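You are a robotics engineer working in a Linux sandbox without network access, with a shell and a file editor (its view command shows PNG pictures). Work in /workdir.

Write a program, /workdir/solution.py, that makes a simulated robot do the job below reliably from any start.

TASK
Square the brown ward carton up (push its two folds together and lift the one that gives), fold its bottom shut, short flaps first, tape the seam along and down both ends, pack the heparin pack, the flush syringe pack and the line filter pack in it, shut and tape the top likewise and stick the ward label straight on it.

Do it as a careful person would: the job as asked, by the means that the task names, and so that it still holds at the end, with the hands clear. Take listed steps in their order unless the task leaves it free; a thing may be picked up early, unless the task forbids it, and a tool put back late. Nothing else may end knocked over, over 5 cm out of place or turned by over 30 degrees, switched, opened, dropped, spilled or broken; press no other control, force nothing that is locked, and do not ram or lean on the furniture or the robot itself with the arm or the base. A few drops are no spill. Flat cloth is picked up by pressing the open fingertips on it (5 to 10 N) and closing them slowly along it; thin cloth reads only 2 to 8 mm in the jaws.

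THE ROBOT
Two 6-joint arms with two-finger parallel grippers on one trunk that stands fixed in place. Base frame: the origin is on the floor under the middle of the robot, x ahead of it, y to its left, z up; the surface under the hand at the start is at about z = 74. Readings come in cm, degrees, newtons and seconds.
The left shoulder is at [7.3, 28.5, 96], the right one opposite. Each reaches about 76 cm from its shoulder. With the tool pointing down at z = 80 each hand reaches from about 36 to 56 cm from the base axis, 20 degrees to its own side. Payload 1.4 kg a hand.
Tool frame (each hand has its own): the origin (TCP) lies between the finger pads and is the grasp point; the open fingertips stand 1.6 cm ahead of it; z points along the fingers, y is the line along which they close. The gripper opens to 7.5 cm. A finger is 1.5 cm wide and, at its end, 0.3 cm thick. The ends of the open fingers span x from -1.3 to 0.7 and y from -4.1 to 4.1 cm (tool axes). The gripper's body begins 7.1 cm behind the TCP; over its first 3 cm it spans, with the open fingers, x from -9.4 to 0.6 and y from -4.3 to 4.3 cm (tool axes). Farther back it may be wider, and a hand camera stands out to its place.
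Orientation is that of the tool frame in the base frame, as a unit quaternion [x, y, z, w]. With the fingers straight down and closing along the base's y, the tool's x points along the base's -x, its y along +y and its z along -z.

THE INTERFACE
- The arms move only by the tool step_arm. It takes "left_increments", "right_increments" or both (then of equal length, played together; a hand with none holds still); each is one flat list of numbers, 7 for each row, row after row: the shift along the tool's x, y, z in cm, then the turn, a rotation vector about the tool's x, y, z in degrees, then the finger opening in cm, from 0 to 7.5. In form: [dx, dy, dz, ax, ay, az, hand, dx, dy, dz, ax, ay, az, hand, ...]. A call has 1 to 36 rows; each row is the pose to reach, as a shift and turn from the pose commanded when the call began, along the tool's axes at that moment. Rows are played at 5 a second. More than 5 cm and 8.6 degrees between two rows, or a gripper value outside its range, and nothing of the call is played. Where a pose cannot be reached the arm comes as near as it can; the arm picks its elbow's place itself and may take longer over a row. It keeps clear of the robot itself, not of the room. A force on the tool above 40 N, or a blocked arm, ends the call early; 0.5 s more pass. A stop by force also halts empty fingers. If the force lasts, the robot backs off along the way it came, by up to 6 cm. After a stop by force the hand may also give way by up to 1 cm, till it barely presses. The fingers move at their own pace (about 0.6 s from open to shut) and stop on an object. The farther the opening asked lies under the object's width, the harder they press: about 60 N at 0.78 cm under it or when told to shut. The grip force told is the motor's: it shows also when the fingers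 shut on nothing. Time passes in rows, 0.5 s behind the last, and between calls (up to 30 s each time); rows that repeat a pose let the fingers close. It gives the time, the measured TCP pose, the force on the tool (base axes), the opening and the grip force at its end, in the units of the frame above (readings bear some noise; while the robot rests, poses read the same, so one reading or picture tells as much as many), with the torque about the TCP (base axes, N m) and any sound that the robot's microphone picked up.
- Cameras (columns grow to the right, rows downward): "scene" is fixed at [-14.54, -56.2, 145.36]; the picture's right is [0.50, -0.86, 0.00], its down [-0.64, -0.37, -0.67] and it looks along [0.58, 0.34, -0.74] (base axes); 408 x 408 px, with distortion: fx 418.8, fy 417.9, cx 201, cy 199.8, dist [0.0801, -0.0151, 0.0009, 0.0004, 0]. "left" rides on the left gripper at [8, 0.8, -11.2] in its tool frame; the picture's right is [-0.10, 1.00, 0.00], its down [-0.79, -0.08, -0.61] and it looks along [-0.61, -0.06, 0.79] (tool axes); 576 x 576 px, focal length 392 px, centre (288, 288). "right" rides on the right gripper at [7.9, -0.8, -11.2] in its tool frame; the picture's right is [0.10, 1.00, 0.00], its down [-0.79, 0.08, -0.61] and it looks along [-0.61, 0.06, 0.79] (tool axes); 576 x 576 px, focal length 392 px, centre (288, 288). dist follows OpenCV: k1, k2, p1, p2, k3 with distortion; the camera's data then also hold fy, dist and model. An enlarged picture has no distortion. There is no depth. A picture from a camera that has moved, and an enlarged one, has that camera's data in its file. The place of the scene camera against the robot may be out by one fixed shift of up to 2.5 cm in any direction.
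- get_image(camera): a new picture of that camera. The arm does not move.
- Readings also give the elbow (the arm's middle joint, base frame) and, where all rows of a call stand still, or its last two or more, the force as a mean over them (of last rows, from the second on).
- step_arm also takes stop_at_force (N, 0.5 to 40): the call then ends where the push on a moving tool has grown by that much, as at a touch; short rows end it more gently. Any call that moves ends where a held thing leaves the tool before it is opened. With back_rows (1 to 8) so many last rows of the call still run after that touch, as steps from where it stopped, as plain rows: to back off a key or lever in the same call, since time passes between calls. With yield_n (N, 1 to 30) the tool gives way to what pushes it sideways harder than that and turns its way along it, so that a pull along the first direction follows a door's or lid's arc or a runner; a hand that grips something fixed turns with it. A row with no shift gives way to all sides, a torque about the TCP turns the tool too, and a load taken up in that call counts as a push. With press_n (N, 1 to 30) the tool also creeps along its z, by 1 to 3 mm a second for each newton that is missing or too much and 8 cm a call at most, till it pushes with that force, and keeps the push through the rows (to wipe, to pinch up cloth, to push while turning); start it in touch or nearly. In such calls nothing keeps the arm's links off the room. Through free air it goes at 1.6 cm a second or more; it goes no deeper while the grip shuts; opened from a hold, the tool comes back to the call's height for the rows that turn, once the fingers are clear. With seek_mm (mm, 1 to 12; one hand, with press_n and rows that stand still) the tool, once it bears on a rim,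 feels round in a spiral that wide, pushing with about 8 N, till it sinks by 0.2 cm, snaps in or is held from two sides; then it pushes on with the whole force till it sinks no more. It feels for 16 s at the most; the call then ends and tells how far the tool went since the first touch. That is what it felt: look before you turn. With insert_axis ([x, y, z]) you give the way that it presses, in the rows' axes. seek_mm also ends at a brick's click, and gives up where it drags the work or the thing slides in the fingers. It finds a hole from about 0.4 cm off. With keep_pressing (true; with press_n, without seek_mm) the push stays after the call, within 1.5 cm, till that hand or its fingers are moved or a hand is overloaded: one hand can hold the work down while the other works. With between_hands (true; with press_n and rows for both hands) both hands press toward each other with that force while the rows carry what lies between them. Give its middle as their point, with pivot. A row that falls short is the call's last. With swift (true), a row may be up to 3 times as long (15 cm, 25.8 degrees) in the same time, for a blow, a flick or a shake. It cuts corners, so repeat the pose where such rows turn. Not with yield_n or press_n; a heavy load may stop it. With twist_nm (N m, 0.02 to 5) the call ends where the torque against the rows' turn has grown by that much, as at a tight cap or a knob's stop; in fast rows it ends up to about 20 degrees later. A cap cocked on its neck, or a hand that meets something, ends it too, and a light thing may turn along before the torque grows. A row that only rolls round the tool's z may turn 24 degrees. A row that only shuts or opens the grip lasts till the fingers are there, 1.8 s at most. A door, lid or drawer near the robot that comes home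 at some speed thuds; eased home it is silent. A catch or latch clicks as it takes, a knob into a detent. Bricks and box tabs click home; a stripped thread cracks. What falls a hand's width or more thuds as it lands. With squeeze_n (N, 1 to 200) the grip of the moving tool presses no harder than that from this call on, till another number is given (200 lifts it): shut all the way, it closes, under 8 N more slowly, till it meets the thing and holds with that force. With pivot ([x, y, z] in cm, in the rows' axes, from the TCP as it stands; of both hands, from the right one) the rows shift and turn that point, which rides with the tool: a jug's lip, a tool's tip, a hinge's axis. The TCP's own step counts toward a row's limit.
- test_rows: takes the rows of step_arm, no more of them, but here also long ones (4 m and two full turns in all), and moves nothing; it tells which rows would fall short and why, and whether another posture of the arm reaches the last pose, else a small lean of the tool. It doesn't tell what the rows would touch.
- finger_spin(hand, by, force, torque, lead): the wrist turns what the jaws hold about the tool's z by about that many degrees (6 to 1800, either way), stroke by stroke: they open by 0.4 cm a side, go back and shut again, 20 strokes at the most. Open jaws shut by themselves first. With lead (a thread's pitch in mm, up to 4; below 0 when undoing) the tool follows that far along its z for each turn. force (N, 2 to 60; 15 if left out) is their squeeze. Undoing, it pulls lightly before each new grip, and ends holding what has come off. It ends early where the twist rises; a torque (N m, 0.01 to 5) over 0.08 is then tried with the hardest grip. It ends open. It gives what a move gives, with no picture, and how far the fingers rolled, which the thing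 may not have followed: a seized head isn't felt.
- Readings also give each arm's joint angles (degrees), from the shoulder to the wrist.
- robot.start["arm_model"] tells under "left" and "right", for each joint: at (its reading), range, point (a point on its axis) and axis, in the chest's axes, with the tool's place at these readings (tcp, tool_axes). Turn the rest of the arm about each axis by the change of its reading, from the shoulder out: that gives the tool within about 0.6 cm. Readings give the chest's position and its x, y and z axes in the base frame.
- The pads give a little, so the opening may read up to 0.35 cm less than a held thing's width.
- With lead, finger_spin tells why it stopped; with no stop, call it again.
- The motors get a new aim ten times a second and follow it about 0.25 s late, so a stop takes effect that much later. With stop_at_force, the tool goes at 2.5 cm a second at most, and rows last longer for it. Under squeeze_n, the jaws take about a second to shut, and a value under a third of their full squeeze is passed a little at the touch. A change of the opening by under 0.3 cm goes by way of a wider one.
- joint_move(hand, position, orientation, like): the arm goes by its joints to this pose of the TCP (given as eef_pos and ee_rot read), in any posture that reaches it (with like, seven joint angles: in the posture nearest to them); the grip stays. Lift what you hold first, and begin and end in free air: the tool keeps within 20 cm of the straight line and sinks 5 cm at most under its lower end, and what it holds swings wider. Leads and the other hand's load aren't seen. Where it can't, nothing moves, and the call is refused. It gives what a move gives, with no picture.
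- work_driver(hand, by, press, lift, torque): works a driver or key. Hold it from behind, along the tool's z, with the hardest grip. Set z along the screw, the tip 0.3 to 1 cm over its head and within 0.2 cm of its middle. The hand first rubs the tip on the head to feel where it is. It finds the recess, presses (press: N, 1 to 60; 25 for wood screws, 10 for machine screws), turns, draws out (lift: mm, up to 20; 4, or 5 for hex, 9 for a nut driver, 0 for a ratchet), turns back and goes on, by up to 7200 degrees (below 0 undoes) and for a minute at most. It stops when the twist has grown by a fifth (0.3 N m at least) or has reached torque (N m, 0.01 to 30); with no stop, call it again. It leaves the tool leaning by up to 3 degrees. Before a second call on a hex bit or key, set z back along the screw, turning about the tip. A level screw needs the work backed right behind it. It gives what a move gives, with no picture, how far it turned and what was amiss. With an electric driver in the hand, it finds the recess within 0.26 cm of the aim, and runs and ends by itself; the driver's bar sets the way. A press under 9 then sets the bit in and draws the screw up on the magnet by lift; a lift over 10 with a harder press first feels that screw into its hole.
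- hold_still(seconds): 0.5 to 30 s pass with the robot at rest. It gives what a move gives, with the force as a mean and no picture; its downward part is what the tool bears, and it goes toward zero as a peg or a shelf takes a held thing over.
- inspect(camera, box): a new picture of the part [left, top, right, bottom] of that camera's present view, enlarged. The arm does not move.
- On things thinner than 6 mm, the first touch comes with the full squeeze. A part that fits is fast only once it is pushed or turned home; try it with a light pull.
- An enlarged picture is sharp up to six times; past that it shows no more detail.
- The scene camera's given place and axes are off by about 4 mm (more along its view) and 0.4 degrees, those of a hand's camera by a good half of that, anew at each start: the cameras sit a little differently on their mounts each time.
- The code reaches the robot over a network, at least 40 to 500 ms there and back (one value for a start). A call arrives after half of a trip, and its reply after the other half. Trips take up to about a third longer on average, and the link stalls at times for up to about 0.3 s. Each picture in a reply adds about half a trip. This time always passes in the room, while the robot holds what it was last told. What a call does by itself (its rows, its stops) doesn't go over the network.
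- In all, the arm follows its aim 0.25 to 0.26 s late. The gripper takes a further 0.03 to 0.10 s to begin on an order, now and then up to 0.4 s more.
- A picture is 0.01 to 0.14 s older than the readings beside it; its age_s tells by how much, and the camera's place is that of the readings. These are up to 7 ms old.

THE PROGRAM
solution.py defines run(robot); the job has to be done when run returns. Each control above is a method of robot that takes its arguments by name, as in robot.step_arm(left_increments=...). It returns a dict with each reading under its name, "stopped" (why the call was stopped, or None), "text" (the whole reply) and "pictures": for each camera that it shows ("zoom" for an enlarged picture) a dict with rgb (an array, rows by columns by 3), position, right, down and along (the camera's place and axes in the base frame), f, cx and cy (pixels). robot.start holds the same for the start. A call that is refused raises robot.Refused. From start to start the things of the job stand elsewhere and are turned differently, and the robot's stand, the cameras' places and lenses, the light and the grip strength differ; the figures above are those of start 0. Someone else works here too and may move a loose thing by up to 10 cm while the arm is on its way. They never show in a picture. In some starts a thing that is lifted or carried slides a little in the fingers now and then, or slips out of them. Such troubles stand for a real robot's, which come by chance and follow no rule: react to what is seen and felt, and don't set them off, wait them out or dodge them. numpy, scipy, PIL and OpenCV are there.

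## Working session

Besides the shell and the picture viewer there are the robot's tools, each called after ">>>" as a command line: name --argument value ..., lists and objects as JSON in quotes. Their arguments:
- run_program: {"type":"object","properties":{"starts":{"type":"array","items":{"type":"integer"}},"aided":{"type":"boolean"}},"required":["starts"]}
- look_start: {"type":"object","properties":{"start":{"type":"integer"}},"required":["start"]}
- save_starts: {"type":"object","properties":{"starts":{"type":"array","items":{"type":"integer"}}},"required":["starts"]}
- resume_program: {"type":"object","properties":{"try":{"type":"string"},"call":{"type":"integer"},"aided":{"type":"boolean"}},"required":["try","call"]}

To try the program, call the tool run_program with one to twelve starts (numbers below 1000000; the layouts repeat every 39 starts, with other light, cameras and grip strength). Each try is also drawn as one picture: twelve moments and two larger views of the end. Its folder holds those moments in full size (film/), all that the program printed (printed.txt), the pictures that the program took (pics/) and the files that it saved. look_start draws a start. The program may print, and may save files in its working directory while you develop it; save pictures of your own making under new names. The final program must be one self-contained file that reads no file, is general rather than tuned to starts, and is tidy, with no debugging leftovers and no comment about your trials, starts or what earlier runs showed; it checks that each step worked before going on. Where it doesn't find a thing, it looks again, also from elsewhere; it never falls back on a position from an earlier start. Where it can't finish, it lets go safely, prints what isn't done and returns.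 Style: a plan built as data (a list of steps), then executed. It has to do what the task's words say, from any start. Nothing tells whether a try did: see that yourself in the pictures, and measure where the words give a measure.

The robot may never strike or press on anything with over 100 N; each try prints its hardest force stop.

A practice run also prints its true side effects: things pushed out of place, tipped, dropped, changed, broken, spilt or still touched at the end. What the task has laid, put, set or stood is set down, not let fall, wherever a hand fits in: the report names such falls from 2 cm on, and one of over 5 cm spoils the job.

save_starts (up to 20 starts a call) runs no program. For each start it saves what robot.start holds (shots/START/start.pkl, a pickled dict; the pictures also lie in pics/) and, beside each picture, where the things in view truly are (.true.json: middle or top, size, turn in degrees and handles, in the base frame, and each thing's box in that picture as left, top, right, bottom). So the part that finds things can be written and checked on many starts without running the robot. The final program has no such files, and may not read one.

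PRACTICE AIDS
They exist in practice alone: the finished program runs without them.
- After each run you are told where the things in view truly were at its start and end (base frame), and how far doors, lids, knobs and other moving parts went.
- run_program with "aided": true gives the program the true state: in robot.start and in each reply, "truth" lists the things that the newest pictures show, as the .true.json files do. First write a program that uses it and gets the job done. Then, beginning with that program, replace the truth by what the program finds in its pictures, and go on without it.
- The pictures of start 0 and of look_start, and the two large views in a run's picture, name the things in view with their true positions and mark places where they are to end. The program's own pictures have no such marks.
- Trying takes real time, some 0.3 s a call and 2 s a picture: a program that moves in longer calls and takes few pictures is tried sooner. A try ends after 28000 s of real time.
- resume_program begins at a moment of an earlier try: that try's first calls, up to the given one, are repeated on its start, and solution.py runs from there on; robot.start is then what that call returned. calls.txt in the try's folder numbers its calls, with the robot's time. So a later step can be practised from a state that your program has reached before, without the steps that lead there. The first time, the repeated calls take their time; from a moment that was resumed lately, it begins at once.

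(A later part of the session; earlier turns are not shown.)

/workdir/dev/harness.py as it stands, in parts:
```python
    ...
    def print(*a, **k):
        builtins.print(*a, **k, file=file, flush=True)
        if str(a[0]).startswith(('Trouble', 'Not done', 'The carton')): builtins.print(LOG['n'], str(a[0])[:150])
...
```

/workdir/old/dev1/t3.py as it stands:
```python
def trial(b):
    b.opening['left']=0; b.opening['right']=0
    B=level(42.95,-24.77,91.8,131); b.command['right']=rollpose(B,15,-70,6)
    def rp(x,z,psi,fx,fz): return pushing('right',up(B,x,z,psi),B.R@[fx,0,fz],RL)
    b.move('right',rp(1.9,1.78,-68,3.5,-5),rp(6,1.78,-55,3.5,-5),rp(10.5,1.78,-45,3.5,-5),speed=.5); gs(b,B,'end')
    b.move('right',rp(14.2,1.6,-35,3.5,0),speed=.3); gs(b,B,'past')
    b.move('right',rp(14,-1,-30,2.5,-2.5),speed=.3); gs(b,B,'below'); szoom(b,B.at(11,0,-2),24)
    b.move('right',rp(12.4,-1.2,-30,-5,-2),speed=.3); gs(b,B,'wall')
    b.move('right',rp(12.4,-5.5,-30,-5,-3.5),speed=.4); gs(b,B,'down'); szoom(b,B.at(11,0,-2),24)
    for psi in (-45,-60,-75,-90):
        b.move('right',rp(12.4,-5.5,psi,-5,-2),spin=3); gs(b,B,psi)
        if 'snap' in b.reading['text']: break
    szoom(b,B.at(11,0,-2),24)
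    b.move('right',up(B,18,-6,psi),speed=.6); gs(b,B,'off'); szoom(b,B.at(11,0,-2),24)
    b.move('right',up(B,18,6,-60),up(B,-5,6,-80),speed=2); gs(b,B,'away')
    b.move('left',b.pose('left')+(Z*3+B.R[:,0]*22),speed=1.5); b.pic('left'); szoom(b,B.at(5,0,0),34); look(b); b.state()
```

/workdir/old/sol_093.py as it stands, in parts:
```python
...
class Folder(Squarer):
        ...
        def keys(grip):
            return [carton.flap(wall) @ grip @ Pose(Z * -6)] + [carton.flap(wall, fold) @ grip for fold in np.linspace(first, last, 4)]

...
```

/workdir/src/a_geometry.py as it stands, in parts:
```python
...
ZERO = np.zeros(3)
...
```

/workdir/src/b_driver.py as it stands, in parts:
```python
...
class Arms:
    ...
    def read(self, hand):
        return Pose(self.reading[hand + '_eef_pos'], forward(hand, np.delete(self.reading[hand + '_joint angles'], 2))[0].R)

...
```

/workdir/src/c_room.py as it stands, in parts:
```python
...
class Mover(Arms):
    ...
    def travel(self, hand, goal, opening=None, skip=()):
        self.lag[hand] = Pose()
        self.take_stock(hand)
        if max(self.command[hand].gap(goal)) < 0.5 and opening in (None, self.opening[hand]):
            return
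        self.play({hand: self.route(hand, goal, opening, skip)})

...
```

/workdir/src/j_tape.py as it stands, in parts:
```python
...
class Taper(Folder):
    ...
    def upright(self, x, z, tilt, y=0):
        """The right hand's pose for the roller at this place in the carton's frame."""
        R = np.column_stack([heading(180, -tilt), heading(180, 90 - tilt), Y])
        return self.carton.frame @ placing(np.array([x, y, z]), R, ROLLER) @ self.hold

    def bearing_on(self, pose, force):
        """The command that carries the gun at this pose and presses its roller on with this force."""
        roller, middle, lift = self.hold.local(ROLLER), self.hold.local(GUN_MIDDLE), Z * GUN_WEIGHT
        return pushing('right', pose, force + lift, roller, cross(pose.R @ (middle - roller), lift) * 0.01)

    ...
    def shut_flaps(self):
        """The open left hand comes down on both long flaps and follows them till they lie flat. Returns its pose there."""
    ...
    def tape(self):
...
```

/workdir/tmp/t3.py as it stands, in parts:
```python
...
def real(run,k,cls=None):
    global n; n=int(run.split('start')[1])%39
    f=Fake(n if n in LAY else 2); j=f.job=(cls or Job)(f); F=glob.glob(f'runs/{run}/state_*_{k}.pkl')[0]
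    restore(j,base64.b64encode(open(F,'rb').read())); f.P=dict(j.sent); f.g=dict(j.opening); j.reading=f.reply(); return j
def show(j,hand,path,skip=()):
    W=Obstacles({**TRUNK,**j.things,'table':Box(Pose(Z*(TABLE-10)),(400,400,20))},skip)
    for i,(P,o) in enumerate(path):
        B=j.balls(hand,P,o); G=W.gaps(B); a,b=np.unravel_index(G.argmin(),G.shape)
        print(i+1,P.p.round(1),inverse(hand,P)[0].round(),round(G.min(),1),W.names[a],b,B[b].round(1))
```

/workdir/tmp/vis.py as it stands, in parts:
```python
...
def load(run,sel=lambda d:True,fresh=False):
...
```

```bash
cd /workdir && cat src/c_room.py && cat src/b_driver.py
```

```text
# ---------------------------------------------------------------- keeping clear of things

def pointing(azimuth, pitch, roll=0):
    """Tool axes for fingers that point this far below the horizon; without roll the camera hangs under them."""
    return axes(heading(azimuth, -pitch), x=heading(azimuth, -pitch - 90)) @ turn(Z * roll)


def radial(hand, point):
    return bearing(point - shoulder(hand))


def post(hand, azimuth, reach, height, pitch, roll=0):
    return Pose(shoulder(hand) * [1, 1, 0] + heading(azimuth) * reach + Z * height, pointing(azimuth, pitch, roll))


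def postures(hand, point, swings, pitches, rolls=(0,), pitch=None):
    """Tool axes for work at a point, each with a cost for how far it is from the plainest."""
    pitch = np.mean(pitches) if pitch is None else pitch
    return [(abs(a) * 0.008 + abs(p - pitch) * 0.015 + abs(r) * 0.004, pointing(radial(hand, point) + a, p, r))
            for a, p, r in product(swings, pitches, rolls)]


EMPTY = np.zeros((0, 4))


class Mover(Arms):
    """Chooses postures and ways that keep clear of the boxes in self.things."""

    def __init__(self, robot):
        super().__init__(robot)
        self.things, self.load = {}, {hand: EMPTY for hand in SIDE}

    def home(self, hand):
        """Where a hand rests: drawn in, and turned as far to its own side as the room allows."""
        poses = [post(hand, azimuth, 20, 98, 96) for azimuth in ((-10, -24, -38) if hand == 'left' else (-60,))]
        wall = self.things.get('left wall')
        return next((pose for pose in poses if wall and Obstacles({'wall': wall}).nearest(arm_balls(hand, pose, OPEN))[0] > 6), poses[-1])

    def resting(self, hand):
        return arm_balls(hand, self.home(hand), OPEN)

    def balls(self, hand, pose=None, opening=None, q=None):
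        pose, opening = pose or self.command[hand], self.opening[hand] if opening is None else opening
        opening = self.width(hand) if len(self.load[hand]) else opening
        return np.vstack([arm_balls(hand, pose, opening, q), carried(pose, self.load[hand])])

    def gauge(self, hand, opening=None, skip=(), other=None, extra=(), apart=1):
        """A function that gives the least clearance (cm) of the arm at some poses, and what limits it.

        Five degrees to a joint's end count as 1 cm, and so do 2.5 cm to the other arm beyond what they are to keep apart."""
        obstacles = Obstacles({**TRUNK, **self.things, **dict(extra), 'table': Box(Pose(Z * (TABLE - 10)), (400, 400, 20))}, skip)
        other = self.balls(OTHER[hand]) if other is None else other

        def room(poses, floor=-99):
            angles, least = [], (99, '')
            for pose in poses:
                q, margin = inverse(hand, pose)
                angles.append(q)
                least = min(least, (margin / 5, 'reach'))
                if least[0] <= floor:
                    return least
            for pose, q in zip(poses, angles):
                balls = self.balls(hand, pose, opening, q)
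                least = min(least, obstacles.nearest(balls), (99 if 'arm' in skip else (between(balls, other) - apart) / 2.5, 'arm'))
                if least[0] <= floor:
                    break
            return least
        return room

    def best(self, hand, choices, poses, enough=2.5, **options):
        """Of (cost, choice) pairs the one whose poses have the most room for their cost: (score, choice, room, limit)."""
        best, gauge = (-99, None, -99, 'reach'), self.gauge(hand, **options)
        for cost, choice in sorted(choices, key=lambda pair: pair[0]):
            if enough - cost <= best[0]:
                break
            room, limit = gauge(poses(choice), best[0] + cost)
            score = min(room, enough, 4 * room - 1.5) - cost
            if score > best[0]:
                best = score, choice, room, limit
        return best

    def too_close(self, hand, poses, opening):
        """Asks the robot about poses near the other arm. If it refuses them, returns the gap that they leave."""
        opening, other = self.opening[hand] if opening is None else opening, self.balls(OTHER[hand])
        gaps = [between(arm_balls(hand, pose, opening), other) for pose in poses]
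        rows = [(self.for_motors(hand, pose), opening) for pose, gap in zip(poses, gaps) if gap < 9]
        if rows and 'other arm' in self.call('test_rows', **{hand + '_increments': self.increments(hand, rows[::1 + len(rows) // 36])})['text']:
            return max(min(gaps), 0.1)
        return None

    def choose(self, hand, choices, poses, **options):
        apart = 1
        for _ in range(6):
            _, choice, room, limit = self.best(hand, choices, poses, apart=apart, **options)
            if room < 0.1:
                break
            refused = 'other' not in options and 'arm' not in options.get('skip', ()) and self.too_close(hand, poses(choice), options.get('opening'))
            if not refused:
                return choice
            apart = refused + 0.5
        raise Trouble('no room for the %s hand (%s)' % (hand, limit))

    def route(self, hand, goal, opening=None, skip=()):
        """A path to the goal that keeps clear of everything."""
        start, opening = self.command[hand], self.opening[hand] if opening is None else opening
        gauge = self.gauge(hand, opening, skip)
        ends = [(pose.p, gauge([pose])[0] - 0.3) for pose in (start, goal)]
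        want = np.clip(min(room for _, room in ends), 1.2, 2.5)

        def clearance(poses, floor):
            """Near its ends a way may be as tight as they are."""
            least = 99
            for pose in poses:
                room = gauge([pose])[0]
                if room < min(there + 0.2 * max(0, np.linalg.norm(pose.p - end) - 2) for end, there in ends):
                    least = min(least, room)
                if least <= floor:
                    break
            return least

        def raised(pose, up, back):
            return pose + (Z * up - pose.R[:, 2] * back)

        lifts = [(0, 0), (5, 0), (0, 6), (6, 6), (12, 0), (12, 8), (20, 6)]
        ways = [(sum(a) + sum(b), [raised(p, *lift) for p, lift in ((start, a), (goal, b)) if any(lift)]) for a in lifts for b in lifts]
        ways = [way for _, way in sorted(ways, key=lambda pair: pair[0])]
        middle = (inverse(hand, start)[0] + inverse(hand, goal)[0]) / 2
        spread = np.random.default_rng(0).normal(size=(150, 6)) * [20, 25, 25, 25, 20, 30]
        for k, q in enumerate(np.clip(middle + spread, LIMITS[:, 0] + 15, LIMITS[:, 1] - 15)):
            way = ways[k % 25]
            ways.append(way[:1] + [forward(hand, q)[0]] + way[1:])
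        best, score = None, 0.3
        for way in ways:
            if clearance(way, score) <= score:
                continue
            try:
                path = self.swing(hand, *way, goal, opening=opening)
            except Trouble:
                continue
            room = clearance([pose for pose, _ in path], score)
            if room > score and not self.too_close(hand, [pose for pose, _ in path], opening):
                best, score = path, room
            if score >= want:
                break
        if best is None:
            raise Trouble('no free way for the %s hand (%s)' % (hand, gauge([start, goal])[1]))
        return [(start, opening)] * (5 if opening < self.opening[hand] - 1 else 0) + best

    def travel(self, hand, goal, opening=None, skip=()):
        self.lag[hand] = Pose()
        self.take_stock(hand)
        if max(self.command[hand].gap(goal)) < 0.5 and opening in (None, self.opening[hand]):
            return
        self.play({hand: self.route(hand, goal, opening, skip)})

    def arrive(self, hand, goal, opening=None, skip=()):
        self.travel(hand, goal, opening, skip)
        self.settle(hand)

    def rest(self, *hands):
        for hand in hands:
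            self.travel(hand, self.home(hand))


# ---------------------------------------------------------------- moving the arms

class Trouble(Exception):
    """A step did not go as planned."""


class Slip(Trouble):
    """What was between the fingers has left them."""


def insist(move, *arguments, **options):
    """Repeats a move that was stopped only because what the fingers touched gave way."""
    for _ in range(3):
        with suppress(Slip):
            return move(*arguments, **options)
    return move(*arguments, **options)


class Calibration:
    """How far each arm truly stands from its readings: six joints, the camera's mount (turn, shift) and the arm's foot."""
    PART = {'left': slice(0, 15), 'right': slice(15, 30)}
    AT_FIRST = np.tile([1.5, 1, 1, 2.5, 2.5, 2.5] + [0.3] * 3 + [0.25] * 3 + [0.3] * 3, 2)
    DRIFT = np.tile([0.06] * 3 + [0.15] * 3 + [0] * 6 + [0.04] * 3, 2)
    EACH_VIEW = np.array([0.35] * 3 + [0.15] * 3)

    def __init__(self):
        self.offset, self.doubt = np.zeros(30), np.diag(self.AT_FIRST ** 2)

    def true(self, hand, pose, sign=1):
        """The true pose for one that is read; with sign -1, the other way round."""
        offset, q = sign * self.offset[self.PART[hand]], inverse(hand, pose)[0]
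        read, true = forward(hand, q)[0], forward(hand, q + offset[:6])[0]
        return Pose(pose.p + true.p - read.p + offset[12:], true.R @ read.R.T @ pose.R)

    def mount(self, hand, given):
        offset = self.offset[self.PART[hand]]
        return Pose(given.p + offset[9:12], turn(offset[6:9]) @ given.R)

    def slopes(self, hand, tool, camera):
        """How each offset turns a camera about the tool's point, and shifts it."""
        lever = np.radians([cross(axis, tool.p - camera.p) for axis in tool.R.T]).T
        none, slopes = np.zeros((3, 3)), np.zeros((6, 30))
        slopes[:, self.PART[hand]] = np.hstack([np.roll(jacobian(hand, inverse(hand, tool)[0]), 3, axis=0),
                                                np.block([[tool.R, none, none], [lever, tool.R, np.eye(3)]])])
        return slopes


class Arms:
    """Plays paths of (pose, opening) on the robot and keeps track of what was commanded. All poses are true ones."""
    setbacks = 0  # how often the present step has gone wrong

    def __init__(self, robot):
        self.robot, self.reading, self.calibration = robot, robot.start, Calibration()
        self.sent = {hand: self.read(hand) for hand in SIDE}
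        self.command, self.lag = dict(self.sent), {hand: Pose() for hand in SIDE}
        self.opening = {hand: min(OPEN, self.width(hand) + 0.1) for hand in SIDE}

    def read(self, hand):
        return Pose(self.reading[hand + '_eef_pos'], forward(hand, np.delete(self.reading[hand + '_joint angles'], 2))[0].R)

    def pose(self, hand):
        return self.calibration.true(hand, self.read(hand))

    def width(self, hand):
        return self.reading[hand + '_gripper_width']

    def call(self, name, **arguments):
        reply = getattr(self.robot, name)(**arguments)
        if 'left_eef_pos' in reply:
            self.reading = reply
        return reply

    def for_motors(self, hand, pose):
        lag = self.lag[hand]
        pose = self.calibration.true(hand, Pose(pose.p + lag.p, lag.R @ pose.R), -1)
        q, margin = inverse(hand, pose)
        if margin < -12:
            raise Trouble('the %s hand does not reach that far' % hand)
        return pose if margin > 1 else forward(hand, np.clip(q, LIMITS[:, 0] + 1, LIMITS[:, 1] - 1))[0]

    def take_stock(self, hand):
        """Works out anew which true pose the motors have been sent to."""
        pose, lag = self.calibration.true(hand, self.sent[hand]), self.lag[hand]
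        self.command[hand] = Pose(pose.p - lag.p, lag.R.T @ pose.R)

    def rows(self, paths):
        """The paths for the motors, at equal length and in steps that one row can take; short ones where the arms are close."""
        rows, last = {hand: [] for hand in paths}, dict(self.sent)
        for k in range(max(map(len, paths.values()))):
            step = {hand: path[min(k, len(path) - 1)] for hand, path in paths.items()}
            ahead = {**last, **{hand: self.for_motors(hand, pose) for hand, (pose, _) in step.items()}}
            close = between(*(arm_balls(hand, ahead[hand], OPEN) for hand in SIDE)) < 8
            count = 1 + int(max((np.array(last[hand].gap(ahead[hand])) / ((1.6, 5.2) if close else (4.7, 8.2))).max() for hand in step))
            for hand, (_, opening) in step.items():
                rows[hand] += [(last[hand].toward(ahead[hand], (n + 1) / count), opening) for n in range(count)]
            last = ahead
        return rows

    def increments(self, hand, rows):
        sent = self.sent[hand]
        return [round(float(number), 4) for pose, opening in rows for number in (*sent.local(pose.p), *turn_vector(sent.R.T @ pose.R), opening)]

    def play(self, paths, **options):
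        """Plays one path for each named hand, together. Returns what was said of it."""
        rows, text = self.rows(paths), ''
        for first in range(0, max(map(len, rows.values())), 36):
            parts = {hand: path[first:first + 36] for hand, path in rows.items()}
            reply = self.call('step_arm', **options, **{hand + '_increments': self.increments(hand, part) for hand, part in parts.items()})
            text += reply['text']
            short = [line for line in reply['text'].splitlines() if 'out of reach' in line]
            for hand, part in parts.items():
                self.sent[hand], self.opening[hand] = part[-1]
                if reply['stopped'] or any(line.startswith(hand) for line in short):
                    self.sent[hand], self.lag[hand] = self.read(hand), Pose()
                self.take_stock(hand)
            if reply['stopped'] or short:
                raise (Slip if 'left the tool' in reply['text'] else Trouble)(reply['stopped'] or short[0])
        self.command.update({hand: path[-1][0] for hand, path in paths.items()})
        return text

    def line(self, hand, *goals, opening=None, speed=3.0, spin=7.0, rows=1):
        """A path of straight pieces from the commanded pose through the goals."""
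        path, start = [], self.command[hand]
        opening = self.opening[hand] if opening is None else opening
        for goal in goals:
            length, angle = start.gap(goal)
            count = int(np.ceil(max(rows, length / speed, angle / spin)))
            path += [(start.toward(goal, (k + 1) / count), opening) for k in range(count)]
            start = goal
        return path

    def swing(self, hand, *goals, opening=None):
        """A path through the goals along which the joints turn evenly."""
        path, start = [], self.command[hand]
        opening = self.opening[hand] if opening is None else opening
        for goal in goals:
            q0, q1 = inverse(hand, start)[0], inverse(hand, goal)[0]
            count = 1
            while True:
                poses = [start] + [forward(hand, q0 + (q1 - q0) * k / count)[0] for k in range(1, count)] + [goal]
                worst = max(max(a.gap(b)[0] / 4.2, a.gap(b)[1] / 7.8) for a, b in zip(poses, poses[1:]))
                if worst <= 1:
                    break
                if count > 150:
                    raise Trouble('no smooth way for the %s hand' % hand)
                count = int(np.ceil(count * worst))
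            path += [(pose, opening) for pose in poses[1:]]
            start = goal
        return path

    def move(self, hand, *goals, opening=None, speed=3.0, spin=7.0, rows=1, **options):
        return self.play({hand: self.line(hand, *goals, opening=opening, speed=speed, spin=spin, rows=rows)}, **options)

    def grip(self, hand, opening, squeeze=200):
        self.play({hand: [(self.command[hand], opening)] * 4}, squeeze_n=squeeze)
        return self.width(hand)

    def settle(self, *hands, within=0.15, tries=2):
        """Takes out what the soft joints lag behind the command."""
        for _ in range(tries):
            if all(max(np.array(self.pose(hand).gap(self.command[hand])) / (1, 10)) < within for hand in hands):
                break
            for hand in hands:
                now, goal, lag = self.pose(hand), self.command[hand], self.lag[hand]
                self.lag[hand] = Pose(lag.p + goal.p - now.p, goal.R @ now.R.T @ lag.R)
            self.play({hand: self.line(hand, self.command[hand]) for hand in hands})

    def touch(self, hand, pose, way, at=TIP):
        """Feels along the way for a surface that is expected at this pose. Returns how much farther on it lies."""
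        before, idle = (self.pose(hand).at(at) - pose.at(at)) @ way, None
        for depth in np.arange(0.2, 3, 0.3):
            self.move(hand, pose + way * depth, speed=0.5)
            reached = (self.pose(hand).at(at) - pose.at(at)) @ way
            push = -np.dot(self.reading[hand + '_ft_force'], way)
            idle = push if idle is None else idle
            print('   touch', round(depth, 1), round(reached, 2), round(push), end='')  #dev
            if depth - reached > (0.3 if reached < before + 0.13 else 0.55) or push > idle + 18:
                return reached + 0.1
            before = reached
        raise Trouble('the %s hand felt nothing where it should have touched' % hand)
```

```bash
cd /workdir && ls runs/094_start35/pics | grep png | tail -32 | tr '\n' ' '; ls runs/094_start35/film; cat tmp/crop.py; cat tmp/t3.py; python3 tmp/crop.py 3 500 runs/094_start35/pics/{287_left,293_scene,305_scene}.png
```

```text
208_right.png 215_scene.png 219_scene.png 223_left.png 225_right.png 232_scene.png 235_scene.png 240_left.png 242_right.png 250_scene.png 253_scene.png 258_left.png 260_right.png 268_scene.png 270_left.png 272_right.png 275_right.png 287_left.png 293_scene.png 305_scene.png 322_left.png 324_right.png 326_left.png 328_right.png 330_left.png 332_right.png 337_left.png 339_right.png 341_left.png 343_right.png 346_left.png 348_right.png 00_0s.png
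01_65s.png
02_105s.png
03_157s.png
04_194s.png
05_247s.png
06_309s.png
07_399s.png
08_469s.png
09_519s.png
10_595s.png
11_668s.png
import sys
from PIL import Image, ImageDraw
# crop.py cols size file:x0,y0,x1,y1 ...
cols,size=int(sys.argv[1]),int(sys.argv[2]); ims=[]
for a in sys.argv[3:]:
    f,_,b=a.partition(':'); im=Image.open(f).convert('RGB')
    if b: im=im.crop(tuple(map(int,b.split(','))))
    s=size/max(im.size); im=im.resize((int(im.width*s),int(im.height*s)),Image.LANCZOS); ImageDraw.Draw(im).text((3,3),f.split('/')[-1],fill=(255,255,0)); ims.append(im)
M=Image.new('RGB',(size*cols,size*((len(ims)+cols-1)//cols)))
for k,i in enumerate(ims): M.paste(i,((k%cols)*size,(k//cols)*size))
M.save('/workdir/tmp/m.png')
import sys,glob; sys.argv=['x']
exec(open('/workdir/dev/dry.py').read().split("verbose=")[0])
def real(run,k,cls=None):
    global n; n=int(run.split('start')[1])%39
    f=Fake(n if n in LAY else 2); j=f.job=(cls or Job)(f); F=glob.glob(f'runs/{run}/state_*_{k}.pkl')[0]
    restore(j,base64.b64encode(open(F,'rb').read())); f.P=dict(j.sent); f.g=dict(j.opening); j.reading=f.reply(); return j
def show(j,hand,path,skip=()):
    W=Obstacles({**TRUNK,**j.things,'table':Box(Pose(Z*(TABLE-10)),(400,400,20))},skip)
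    for i,(P,o) in enumerate(path):
        B=j.balls(hand,P,o); G=W.gaps(B); a,b=np.unravel_index(G.argmin(),G.shape)
        print(i+1,P.p.round(1),inverse(hand,P)[0].round(),round(G.min(),1),W.names[a],b,B[b].round(1))
```

View /workdir/tmp/m.png

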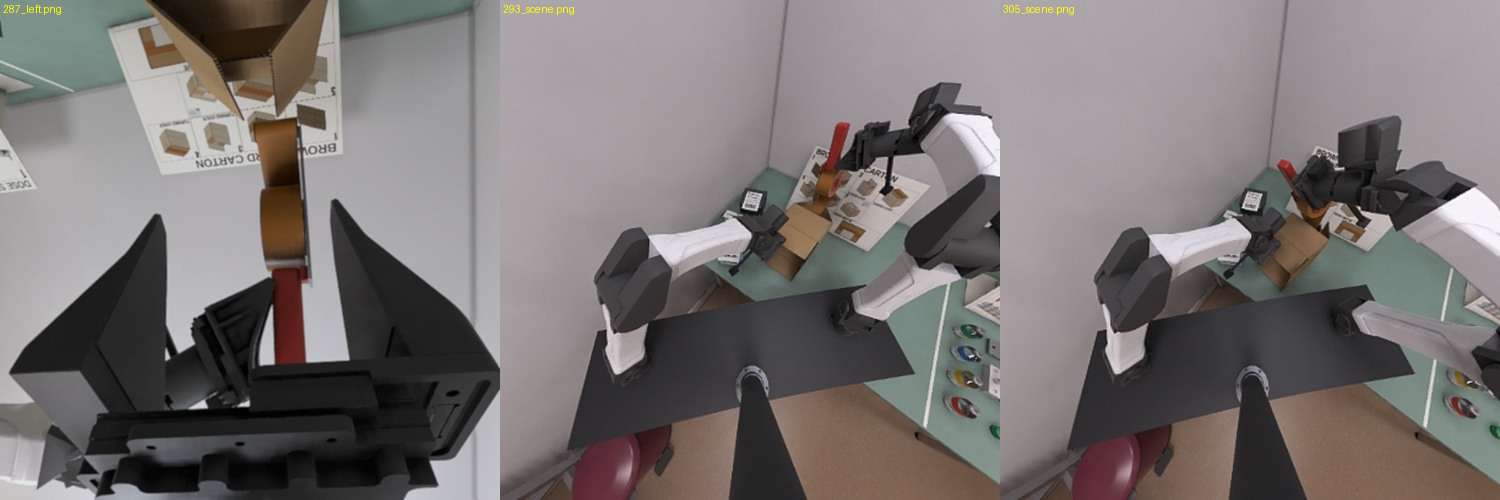

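```bash
cd /workdir && cat > tmp/t20.py <<'E'
exec(open('/workdir/tmp/t3.py').read())
j=real('094_start35',5)
print(j.carton.values, j.places, j.things.keys())
orig=j.play
def play(paths,**o):
    for h,p in paths.items():
        print('PLAY',h,len(p),p[0][0].p.round(1),p[-1][0].p.round(1), 'load',len(j.load[h]))
        if getattr(j,'verb',0): show(j,h,p)
    return orig(paths,**o)
j.play=play
rg=j.run_gun
def run_gun():
    j.verb=1
    j.travel('right', j.bearing_on(j.upright(-16, -3, 90), ZERO))
    j.shut_flaps()
    raise SystemExit
j.run_gun=run_gun
j.tape()
E
OMP_NUM_THREADS=1 python3 tmp/t20.py 2>&1 | cut -c1-200 | tail -70; sed -n 1,60p dev/dry.py
```

```text
[ 36.4  -23.15 119.42  -2.33  85.54  43.14  84.87  44.03] {'ward label': array([  65.13,  -12.96, -115.22]), 'heparin pack': array([38.38,  2.3 , 72.94]), 'flush syringe pack': array([59.68, -3.73, 56
PLAY left 9 [ 26.5  -6.2 110.2] [28.5 -9.1 86.8] load 0
PLAY right 24 [ 22.2 -26.4 107.3] [ 43.  -36.7  87.8] load 0
PLAY left 31 [ 29.  -10.   86.8] [30.5 -9.2 86.8] load 0
PLAY right 31 [ 42.5 -35.8  87.8] [ 47.2 -35.5  87.8] load 0
PLAY left 8 [29.8 -8.1 90.1] [ 27.5  -3.7 113.2] load 0
Traceback (most recent call last):
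  File "/workdir/tmp/t20.py", line 18, in <module>
    j.tape()
    ~~~~~~^^
  File "<string>", line 2040, in tape
  File "<string>", line 2110, in straighten
  File "<string>", line 1215, in find_carton
  File "<string>", line 851, in watch
  File "<string>", line 2558, in look
  File "<string>", line 833, in look
KeyError: 'left'
"""kinematic dry run with the truth in place of vision: python3 dev/dry.py [-v] START..."""
import sys,pickle,io,contextlib,os
os.chdir('/workdir'); exec(open('solution.py').read())
LAY=pickle.load(open('tmp/lay.pkl','rb'))
class Fake:
    class Refused(Exception): pass
    def __init__(s,n):
        s.start=pickle.load(open(f'shots/{n}/start.pkl','rb')); s.n=0; s.msgs=[]
        s.P={h:forward(h,np.delete(s.start[h+'_joint angles'],2))[0] for h in SIDE}; s.g={h:7.5 for h in SIDE}
    def reply(s):
        r={'text':'t: 0','stopped':None,'pictures':{}}
        for h in SIDE: r.update({h+'_eef_pos':s.P[h].p,h+'_joint angles':np.insert(inverse(h,s.P[h])[0],2,0),h+'_gripper_width':max(s.g[h],getattr(s,'floor',0)*(h=='right')*(len(s.job.load[h])>0)),h+'_ft_force':np.zeros(3),h+'_ft_torque':np.zeros(3)})
        return r
    def step_arm(s,**k):
        s.n+=1; rows={h:np.reshape(k[h+'_increments'],(-1,7)) for h in SIDE if h+'_increments' in k}; P0=dict(s.P); worst={}
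        W=Obstacles({**TRUNK,**s.job.things,'table':Box(Pose([40,0,69]),(200,200,8))},('flat','carton','what may')+('gun',)*(sys._getframe(4).f_code.co_name in('grip','move')))
        for i in range(len(next(iter(rows.values())))):
            for h,r in rows.items():
                P=P0[h]@Pose(r[i,:3],turn(r[i,3:6])); d,a=P.gap(s.P[h]); s.P[h]=P; s.g[h]=r[i,6]
                c={'reach':inverse(h,P)[1]/5-.3,'row':min(5-d,8.6-a)}
                B=s.job.balls(h,P,r[i,6]); tip=np.linalg.norm(B[:,:3]-P.p,axis=1)<2+r[i,6]/2
                g,n=W.nearest(B[~tip]); c[n]=g
                c['arm']=between(B,arm_balls(OTHER[h],s.P[OTHER[h]],s.g[OTHER[h]]))-2
                for n,v in c.items():
                    if v<min(0,worst.get((h,n),0)): worst[h,n]=v
        if worst:
            st=[f for f in traceback.extract_stack() if f.name not in('call','play','move','step_arm','travel','arrive')][-1]
            s.msgs.append(f'{st.name}:{st.lineno} '+', '.join(f'{h[0]} {n} {v:.1f}' for (h,n),v in worst.items()))
        return s.reply()
    def other(s,**k): s.n+=1; return s.reply()
    get_image=inspect=hold_still=other
def peek(*a,**k): pass
truth=carton_miss=gun_miss=label_miss=label_on=peek
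def snapshot(job,k): pickle.dump(({a:b for a,b in job.__dict__.items() if a!='robot'},job.robot.P,job.robot.g),open(f'tmp/dry/{n}_{k}.pkl','wb'))
FROM,TO=int(os.environ.get('FROM',0)),int(os.environ.get('TO',99))
exec(open('dev/fake.py').read())
verbose='-v' in sys.argv
for n in [int(a) for a in sys.argv[1:] if a!='-v'] or [n for n in LAY if FULL(LAY[n])]:
    f=Fake(n); f.job=Dry(f); f.job.truth=LAY[n]; out=io.StringIO(); t=time.time(); LOG['n']=0
    if FROM:
        if not os.path.exists(f'tmp/dry/{n}_{FROM}.pkl'): print(n,'no state'); continue
        d,f.P,f.g=pickle.load(open(f'tmp/dry/{n}_{FROM}.pkl','rb')); f.job.__dict__.update(d)
    with contextlib.redirect_stdout(sys.stdout if verbose else out):
        for k,(w,name,*a) in list(enumerate(PLAN))[FROM:TO]:
            LOG['step']=name
            try: getattr(f.job,name)(*a)
            except Trouble as e: print('TROUBLE',k,name,e,[f'{q.name}:{q.lineno}' for q in traceback.extract_tb(e.__traceback__)][2:]); break
            snapshot(f.job,k+1)
    L=out.getvalue().splitlines(); keep=[l.strip()[:220] for l in L if 'TROUBLE' in l or (os.environ.get('SHOW') and any(w in l for w in os.environ['SHOW'].split(',')))]
    print(n,getattr(f.job,'site',''),f.n,getattr(f,'tests',0),f'{time.time()-t:.0f}s',sum('slide' in l for l in L),'|'.join(keep),'|'.join(dict.fromkeys(f.msgs))[:400],flush=True)
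```

```bash
cd /workdir && cat src/e_things.py && cat src/f_scene.py
```

```text
# ---------------------------------------------------------------- the things of the job, as (colour, box) parts about a foot on the table

PACKS = {'heparin pack': ('blue', (10, 5.2, 4.2)), 'flush syringe pack': ('green', (13, 4.6, 3.6)), 'line filter pack': ('red', (7.5, 5, 4))}
HUB = np.array([3.8, 0.8, 5.4])
SHAPES = {
    'flat carton': [('card', Box(Pose([0, 0, 0.2]), (36.7, 25.3, 0.3))),
                    ('card', Box(Pose([-7.45, 0, 1.1]), (21.8, 25.3, 0.3))),
                    ('card', Box(Pose([10.95, 0, 0.85], turn(Y * 2)), (14.8, 25.3, 0.3)))],
    'tape gun': [('red', Box(Pose([-9.5, -1.75, 2.9]), (11.6, 2.2, 3.0))),
                 ('dark', Drum(Pose([14.15, -5, 2.9]), (2.4, 2.4, 5.2))),
                 ('tape', Box(level(11.0, -1.5, 2.9, -58), (6.6, 0.1, 4.8))),
                 ('tape', Drum(Pose(HUB - Z * 2.5), (10.5, 10.5, 4.8))),
                 ('red', Drum(Pose(HUB), (7, 7, 0.1)))],
    'ward label': [('dark', Box(Pose([0, 2.6, 3.7]), (11.6, 11.2, 7.4))),
                   ('white', Box(Pose([0, 0, 7.5]), (7.6, 11.4, 0.05)))],
    **{name: [('pack', Box(Pose(Z * size[2] / 2), size))] for name, (_, size) in PACKS.items()}}
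BALLS = {name: np.vstack([box.balls() for _, box in parts]) for name, parts in SHAPES.items()}
MARKS = {'flat carton': ('card', 0.8), 'tape gun': ('red', HUB[2]), 'ward label': ('dark', 5),
         **{name: (colour, size[2] - 0.7) for name, (colour, size) in PACKS.items()}}


def foot(place):
    return level(place[0], place[1], TABLE, place[2])


def parts_of(name, place):
    """The parts of a thing that has this pose, or lies at this (x, y, yaw)."""
    frame = place if isinstance(place, Pose) else foot(place)
    return [(colour, type(box)(frame @ box.pose, box.size)) for colour, box in SHAPES[name]]


class Cover:
    """Scores how well parts cover the pixels of their colours."""

    def __init__(self, views, colours, scale=4, screens=()):
        self.views, self.colours, self.scale = views, list(colours), scale
        self.evidence = [[view.evidence(colour, scale, screens) for colour in self.colours] for view in views]

    def sums(self, parts):
        """The evidence under the parts, and how many pixels that can be seen they cover."""
        total = area = 0
        corners = [box.corners() for _, box in parts]
        for view, evidence in zip(self.views, self.evidence):
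            canvas = view.paint(corners, self.scale, [1 + self.colours.index(colour) for colour, _ in parts])
            left, top, width, height = cv2.boundingRect(canvas)
            window = np.s_[top:top + height, left:left + width]
            for k, layer in enumerate(evidence):
                under = layer[window][canvas[window] == k + 1]
                total, area = total + under.sum(), area + np.abs(under).sum()
        return total, area


def blobs(views, colour, height):
    """The middles and areas (cm2) of the patches of a colour, taken to lie at this height over the table."""
    found = []
    for view in views:
        mask = cv2.morphologyEx(np.uint8(view.colour[colour] * view.open > 0.5), cv2.MORPH_OPEN, np.ones((2, 2)))
        _, _, stats, middles = cv2.connectedComponentsWithStats(mask)
        for pixels, middle in zip(stats[1:, 4], middles[1:]):
            if pixels > 12:
                here, right, down = view.ground([middle, middle + [1, 0], middle + [0, 1]], TABLE + height)
                if np.linalg.norm(here - view.eye.p) < 80:
                    found.append((here, pixels * abs(cross(right - here, down - here)[2])))
    return sorted(found, key=lambda blob: -blob[1])


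def search(views, name, allowed, guess=None, screens=()):
    """The place (x, y, yaw) at which a thing explains the pictures best, and the share of its pixels that agree."""
    colour, height = MARKS[name]
    least = {'card': 60, 'dark': 15}.get(colour, 12 if name == 'tape gun' else 0.4)
    seeds = []
    for spot, area in blobs(views, colour, height):
        if area > least and allowed(spot) and all(np.linalg.norm(spot - seed) > 3 for seed in seeds):
            seeds.append(spot)
    anchor = HUB[:2] if name == 'tape gun' else np.zeros(2)
    cover = Cover(views, {colour for colour, _ in SHAPES[name]}, 2 if name in PACKS else 4, screens)

    def placed(values):
        return np.r_[values[:2] - turn(Z * values[2])[:2, :2] @ anchor, values[2]]

    def score(values):
        return cover.sums(parts_of(name, placed(values)))[0]

    period = 360 if name in ('tape gun', 'ward label') else 180
    starts = [(*seed[:2], yaw) for seed in seeds[:7] for yaw in range(0, period, 30)]
    tries = sorted((climb(score, start, (2.5, 2.5, 15), 1) for start in starts), key=lambda pair: -pair[0])[:6]
    starts = [values for _, values in tries] + ([] if guess is None else [np.r_[level(*guess[:2], 0, guess[2]).at(*anchor, 0)[:2], guess[2]]])
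    best = None
    for total, values in (climb(score, start, (1.2, 1.2, 8), 3) for start in starts):
        parts = parts_of(name, placed(values))
        share = 0.5 + 0.5 * total / max(1, cover.sums(parts)[1])
        if name in PACKS:
            bands = [(view.colour[colour] * view.paint([parts[0][1].corners()])).sum() for view in views]
            total *= min(1, sum(bands) / (0.04 * max(total, 1) * 4))
        askew = name in ('flat carton', 'ward label') and guess is not None and abs(wrap(values[2] - guess[2], period)) > 50
        if total > 30 and allowed(values) and not askew and (best is None or total * share ** 4 > best[0]):
            best = total * share ** 4, placed(values), share
    return best and best[1:]


# ---------------------------------------------------------------- the table and what stands on it for good

CELL = 0.5
GRID = np.stack(np.meshgrid(np.arange(-30, 110, CELL), np.arange(-100, 70, CELL), [TABLE], indexing='ij'), axis=-1)[:, :, 0]


def floor_plan(views):
    """For each cell of the table's plane: whether any view shows bare table there, and whether any shows white."""
    bare, white = np.zeros((2, *GRID.shape[:2]), np.float32)
    for view in views:
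        pixels = view.project(GRID)
        near = (view.eye.local(GRID)[..., 2] > 5) & (np.linalg.norm(GRID - view.camera.p, axis=2) < 80)
        for plan, colour in ((bare, 'table'), (white, 'white')):
            np.maximum(plan, sample(view.colour[colour] * view.open, pixels) * near, out=plan)
    bare = cv2.morphologyEx(np.uint8(bare > 0.6), cv2.MORPH_OPEN, np.ones((5, 5)))
    _, patches, stats, _ = cv2.connectedComponentsWithStats(bare)
    bare = (stats[patches, 4] * CELL ** 2 > 80) & (patches > 0)
    return bare, (white > 0.5) & ~bare


class Desk:
    """The table's frame (x away from the robot, y to the left), its edges, the walls behind and to the left, and the leaflet."""

    def __init__(self, views, carton):
        bare, white = floor_plan(views)
        cells = GRID[bare]
        rim = GRID[bare & (cv2.dilate(np.uint8(white), np.ones((5, 5))) > 0)]

        def straight(yaw):
            return sum((rim @ axis > np.percentile(cells @ axis, 99.8) - 1.5).sum() for axis in (heading(yaw), heading(yaw + 90)))

        self.yaw = max(np.arange(-50, 51) + bearing(carton), key=straight)
        self.frame = level(0, 0, TABLE, self.yaw)
        (self.front, _, _), (self.back, self.left, _) = np.percentile(self.frame.local(cells), (0.1, 99.9), axis=0)
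        self.boxes = {'left wall': Box(self.frame @ Pose([0, self.left + 21, 50]), (400, 40, 100)),
                      'back wall': Box(self.frame @ Pose([self.back + 21, 0, 50]), (40, 400, 100)),
                      'leaflet': self.leaflet(np.float32(white) - bare, self.frame.local([*carton[:2], 0]))}

    def margin(self, points):
        """How far the points lie inside the table's edges."""
        x, y, _ = np.moveaxis(self.frame.local(points), -1, 0)
        return np.min([x - self.front, self.back - x, self.left - y], axis=0)

    def leaflet(self, whiteness, carton):
        """It stands like a tent behind the carton: a straight white foot with bare table before it and beside it."""
        spots = np.stack(np.meshgrid(*[np.arange(-26, 26.1, CELL)] * 2, [0], indexing='ij'), axis=-1)[:, :, 0]
        depth, side, _ = np.moveaxis(self.frame.local(GRID), 2, 0)
        possible = (depth < self.back - 8) & (depth > carton[0] + 10) & (abs(side - carton[1]) < 28)
        yaws, scores = np.arange(-24, 25, 3) + self.yaw, []
        for yaw in yaws:
            x, y, _ = np.moveaxis(spots @ turn(Z * yaw), 2, 0)
            kernel = np.where(abs(y) < 21, np.sign(x) * (abs(x) < 3), -1.0 * ((x > 0) & (x < 5) & (abs(y) < 25)))
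            scores.append(cv2.filter2D(whiteness, -1, kernel / np.abs(kernel).sum()) * possible)
        k, i, j = np.unravel_index(np.argmax(scores), np.shape(scores))
        return Box(level(*GRID[i, j], yaws[k]) @ Pose(ZERO, turn(Y * 20)) @ Pose([7.2, 0, 10]), (16, 43, 37))


# ---------------------------------------------------------------- the carton once it stands

WALLS = {'near': (0, 11, 15, 0), 'inner': (90, 7.5, 22, 0.4), 'far': (180, 11, 15, 0), 'outer': (270, 7.5, 22, 0.4)}
FLAP, CARD = 7.5, 0.35
ON_FLAPS, ON_SIDE, ON_BOTTOM = 17.8, 7.7, 10.8  # the height of the rim that is worked on, as the carton is rolled over
ROLLS = {ON_FLAPS: 0, ON_SIDE: 90, ON_BOTTOM: 180}
# For each flap: the hand that twists it in, how far, and its grips in the flap's frame with their costs.
PINCHES = {wall: ('right', 52, [(abs(lean - 20) * 0.01 + abs(along) * 0.05, Pose([0, along * s, 6], axes([0, s * sin(lean), -cos(lean)], y=-X * s)))
                                for lean in range(0, 41, 10) for along in (0, -2, -4)]) for wall, s in (('far', 1), ('near', -1))}
PINCHES.update({wall: ('left', 79, [(abs(pitch - 10) * 0.02 + (along - 9.3) * 0.2 + (5.8 - up) * 0.15,
                                     Pose([0, -along * s, up], turn(Z * -90 * s) @ pointing(180, pitch)))
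                                    for pitch in range(0, 31, 5) for along in (9.3, 9.8) for up in (5.8, 5)]) for wall, s in (('inner', 1), ('outer', -1))})


class Carton:
    """Its frame lies on the upper rim, with x toward the end near the left arm and y toward the robot.

    The values are x, y, yaw, how far it is out of square, and how far the four upper flaps are folded in."""

    def __init__(self, values, height):
        self.values, self.height = np.array(values, float), height
        self.frame = level(values[0], values[1], TABLE + height, values[2])
        if height == ON_SIDE:
            self.frame = self.frame @ Pose(Y * 5.2, turn(X * -90))
        self.folds = dict(zip(WALLS, self.values[4:]))

    def folded(self, **folds):
        return Carton([*self.values[:4], *{**self.folds, **folds}.values()], self.height)

    def hinge(self, wall):
        """A frame on the wall's upper hinge, with x outward."""
        yaw, distance, _, rise = WALLS[wall]
        to_middle, outward = (self.values[3], 0) if rise else (0, self.values[3])
        return self.frame @ level(*heading(yaw + to_middle)[:2] * distance, rise, yaw + outward)

    def flap(self, wall, fold=None):
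        """The same frame turned with the flap, which runs along z."""
        return self.hinge(wall) @ Pose(ZERO, turn(Y * -(self.folds[wall] if fold is None else fold)))

    def boxes(self):
        boxes = {}
        for wall, (_, _, width, rise) in WALLS.items():
            tall = max(self.height, ON_BOTTOM) + rise
            boxes['carton %s wall' % wall] = Box(self.hinge(wall) @ Pose(Z * -tall / 2), (CARD, width + 0.2, tall))
            boxes['carton %s flap' % wall] = Box(self.flap(wall) @ Pose(Z * (FLAP / 2 - 0.1)), (CARD, width - 0.6, FLAP))
        return boxes

    def parts(self):
        return [('card', box) for box in self.boxes().values()]


# ---------------------------------------------------------------- keeping track of things

POSTS = [('right', -68, 19, 98, 98, 0), ('left', -32, 34, 106, 70, 0), ('right', -25, 21, 100, 92, 25), ('right', 15, 26, 104, 78, -25),
         ('right', 12, 32, 110, 62, 0), ('right', -55, 24, 103, 80, 0), ('left', -52, 34, 107, 70, 20), ('left', -60, 26, 102, 86, -20)]
MORE_POSTS = [('left', 0, 22, 99, 94, 0), ('left', -15, 27, 104, 76, 0), ('left', 5, 27, 104, 76, 0), ('left', -30, 26, 100, 92, 0),
              ('left', 25, 27, 104, 76, 0), ('left', -40, 42, 106, 62, 0), ('right', -90, 22, 100, 90, 0), ('right', -40, 30, 104, 76, 0),
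              ('right', 0, 40, 104, 66, 0)]


class Scene(Eyes):
    def __init__(self, robot):
        super().__init__(robot)
        self.places, self.desk, self.carton, self.other_shapes = {}, None, None, ()

    def put(self, name, place):
        """Notes where a thing lies on the table; None, if it no longer does."""
        self.places.pop(name, None)
        self.things = {key: box for key, box in self.things.items() if not key.startswith(name)}
        if place is not None:
            self.places[name] = np.array(place, float)
            self.things.update({'%s %d' % (name, k): box for k, (_, box) in enumerate(parts_of(name, place))})

    def stand(self, carton):
        self.carton, self.other_shapes = carton, ()
        self.things = {key: box for key, box in self.things.items() if not key.startswith('carton')}
        if carton:
            self.things.update(carton.boxes())

    def screens(self):
        return list(self.carton.boxes().values()) if self.carton else []

    def spot(self, views, name):
        """Looks for a thing in the pictures, on this job's part of the table."""
        def allowed(point):
            point = [point[0], point[1], TABLE]
            near = name not in self.places or np.hypot(*(self.places[name][:2] - point[:2])) < 26
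            return near and self.desk.margin(point) > -2 and (name not in PACKS or self.desk.frame.local(point)[1] > self.desk.border + 15)

        if name in PACKS:
            others = [box for other, place in self.places.items() if other in (*PACKS, 'tape gun') and other != name for _, box in parts_of(other, place)]
            views = [view.without(others) for view in views]
        found = search(views, name, allowed, self.places.get(name), self.screens())
        if not found or found[1] < (0.72 if name in PACKS else 0.68):
            return None
        period = 360 if name in ('tape gun', 'ward label') else 180
        usual = self.places[name][2] if name in self.places else self.desk.yaw + 90
        return np.r_[found[0][:2], usual + wrap(found[0][2] - usual, period)]

    def refine(self, views, fresh):
        """Fits all things to the pictures, starting from these fresh places. False, if the pictures do not bear those out."""
        guess = {**self.places, **fresh}

        def model(values):
            return [part for name, place in zip(guess, values.reshape(-1, 3)) for part in parts_of(name, place)]

        spread = [(3, 3, 10) if name in fresh else (1, 1, 3) for name in guess]
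        fit = Fit(views, model, np.ravel(list(guess.values())), np.ravel(spread), self.calibration, screens=self.screens())
        places, doubts = (dict(zip(guess, numbers.reshape(-1, 3))) for numbers in (fit.values, fit.doubt))
        for name in fresh:
            others = [box for other in places if other != name for _, box in parts_of(other, places[other]) if type(box) is Box]
            count, share = agreement(views, parts_of(name, places[name]), self.screens() + others)
            if count < 12 or share < 0.45 or doubts[name][2] > 5:
                return False
        self.learn(fit)
        for name, place in places.items():
            self.put(name, place)
        return True

    def survey(self):
        self.things, views = {'what may stand on the table': Box(Pose([50, 0, 80]), (200, 200, 12))}, []
        for hand, *numbers in POSTS:
            self.travel(hand, post(hand, *numbers), 0)
            views += self.look(hand)
        more = list(MORE_POSTS)
        while not self.map_table(views):
            free = [(hand, *numbers) for hand, *numbers in more if self.gauge(hand)([post(hand, *numbers)])[0] > 1]
            if not free:
                raise Trouble('could not find: ' + ', '.join(name for name in SHAPES if name not in self.places))
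            for hand, *numbers in free[:2]:
                more.remove((hand, *numbers))
                self.travel(hand, post(hand, *numbers))
                views += self.look(hand)
        self.gun_home = self.places['tape gun']

    def map_table(self, views):
        """Finds the table and all the things in the pictures; True, if none is missing."""
        found = search(views, 'flat carton', lambda point: True)
        if not found:
            return False
        fit = Fit(views, lambda place: parts_of('flat carton', place), found[0], (5, 5, 10), self.calibration, (40, 28, 18, 10, 6, 4, 3))
        self.desk, self.places = Desk(views, fit.values), {}
        self.things.update(self.desk.boxes)
        views = [view.without(self.desk.boxes.values()) for view in views]
        self.places['flat carton'] = np.r_[fit.values[:2], self.desk.yaw + 90 + wrap(fit.values[2] - self.desk.yaw - 90, 180)]
        for name in ['tape gun', 'ward label', *PACKS, *PACKS]:
            self.places.pop(name, None)
            place = self.spot(views, name)
            if place is not None:
                self.places[name] = place
            elif name not in PACKS:
                return False
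            if name == 'tape gun':
                self.desk.border = self.desk.frame.local(carried(foot(place), BALLS[name])[:, :3])[:, 1].min() - 7
        if len(self.places) < len(SHAPES):
            return False
        self.things = {**self.desk.boxes, 'other work': Box(self.desk.frame @ Pose([60, self.desk.border - 30, 0]), (200, 60, 18))}
        return self.refine(views, dict(self.places))

    def middle(self, name):
        return foot(self.places[name]).at(Z * MARKS[name][1])

    def locate(self, name, hand, views=()):
        """Finds a thing anew: in these pictures, else by looking for it from farther and farther off. Returns how far it has moved."""
        before, views = self.places[name], list(views)
        for eye, distance in [(None, 0)] * bool(views) + [(hand, 34), (hand, 50), (OTHER[hand], 50), (hand, 62), (OTHER[hand], 62)]:
            if eye:
                if eye != hand:
                    self.rest(hand)
                with suppress(Trouble):
                    views += self.watch(eye, self.middle(name), distance + 10 * (name == 'flat carton'))
                if eye != hand:
                    self.rest(eye)
            latest = [view.without(self.desk.boxes.values()) for view in views[-2:]]
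            place = self.spot(latest, name) if latest else None
            if place is not None and self.refine(latest, {name: place}):
                return max(np.hypot(*(self.places[name] - before)[:2]), abs(self.places[name][2] - before[2]) / 6)
        raise Trouble('the %s is nowhere to be seen' % name)

    def fit_carton(self, views, carton, loose):
        """Fits a standing carton to the pictures; loose is how far its flaps may be from where they are expected."""
        guess, spread = carton.values, np.array([5, 5, 15, 1 + loose] + [0.5 + loose] * 4)
        screens = [box for name in self.places for _, box in parts_of(name, self.places[name]) if type(box) is Box]
        cover = Cover(views, ['card'], screens=screens)

        def model(values):
            return Carton(values, carton.height).parts()

        def covered(values):
            return cover.sums(model(values))[0] - 40 * (((values - guess) / spread) ** 2).sum()

        starts = guess + np.outer((0, -15, 15), np.eye(8)[2])
        _, values = max((climb(covered, start, (3, 3, 10, 0, 0, 0, 0, 0), 2) for start in starts), key=lambda pair: pair[0])
        fit = Fit(views, model, guess, spread, self.calibration, screens=screens, start=climb(covered, values, spread / 3, 2)[1])
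        print('   carton', fit.values.round(1), fit.count, round(fit.match, 2), carton_miss(fit.values))  #dev
        return fit

    def find_carton(self, *others, loose=4):
        """Looks at the standing carton with both hands, and from other places if that is not enough.

        Others are further shapes that it may have, if a flap did not go as it should. Returns the views."""
        views, self.other_shapes = [], self.other_shapes + others
        for distance, pitch in ((44, 55), (36, 75), (52, 35)):
            for hand in SIDE:
                views += self.watch(hand, self.carton.frame.at(0, 0, -1), distance, pitch)
            fits = []
            for carton in (self.carton, *self.other_shapes):
                if not fits or fits[0][0].match < 0.9:
                    fits.append((self.fit_carton(views[-4:], carton, loose), carton.height))
            fit, height = max(fits, key=lambda pair: pair[0].match)
            if fit.count > 50 and fit.match > 0.72 and max(fit.doubt[:3] / (1, 1, 2.5)) < 1:
                self.learn(fit)
                self.stand(Carton(fit.values, height))
                return views
        raise Trouble('the carton is not standing where it was')
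```

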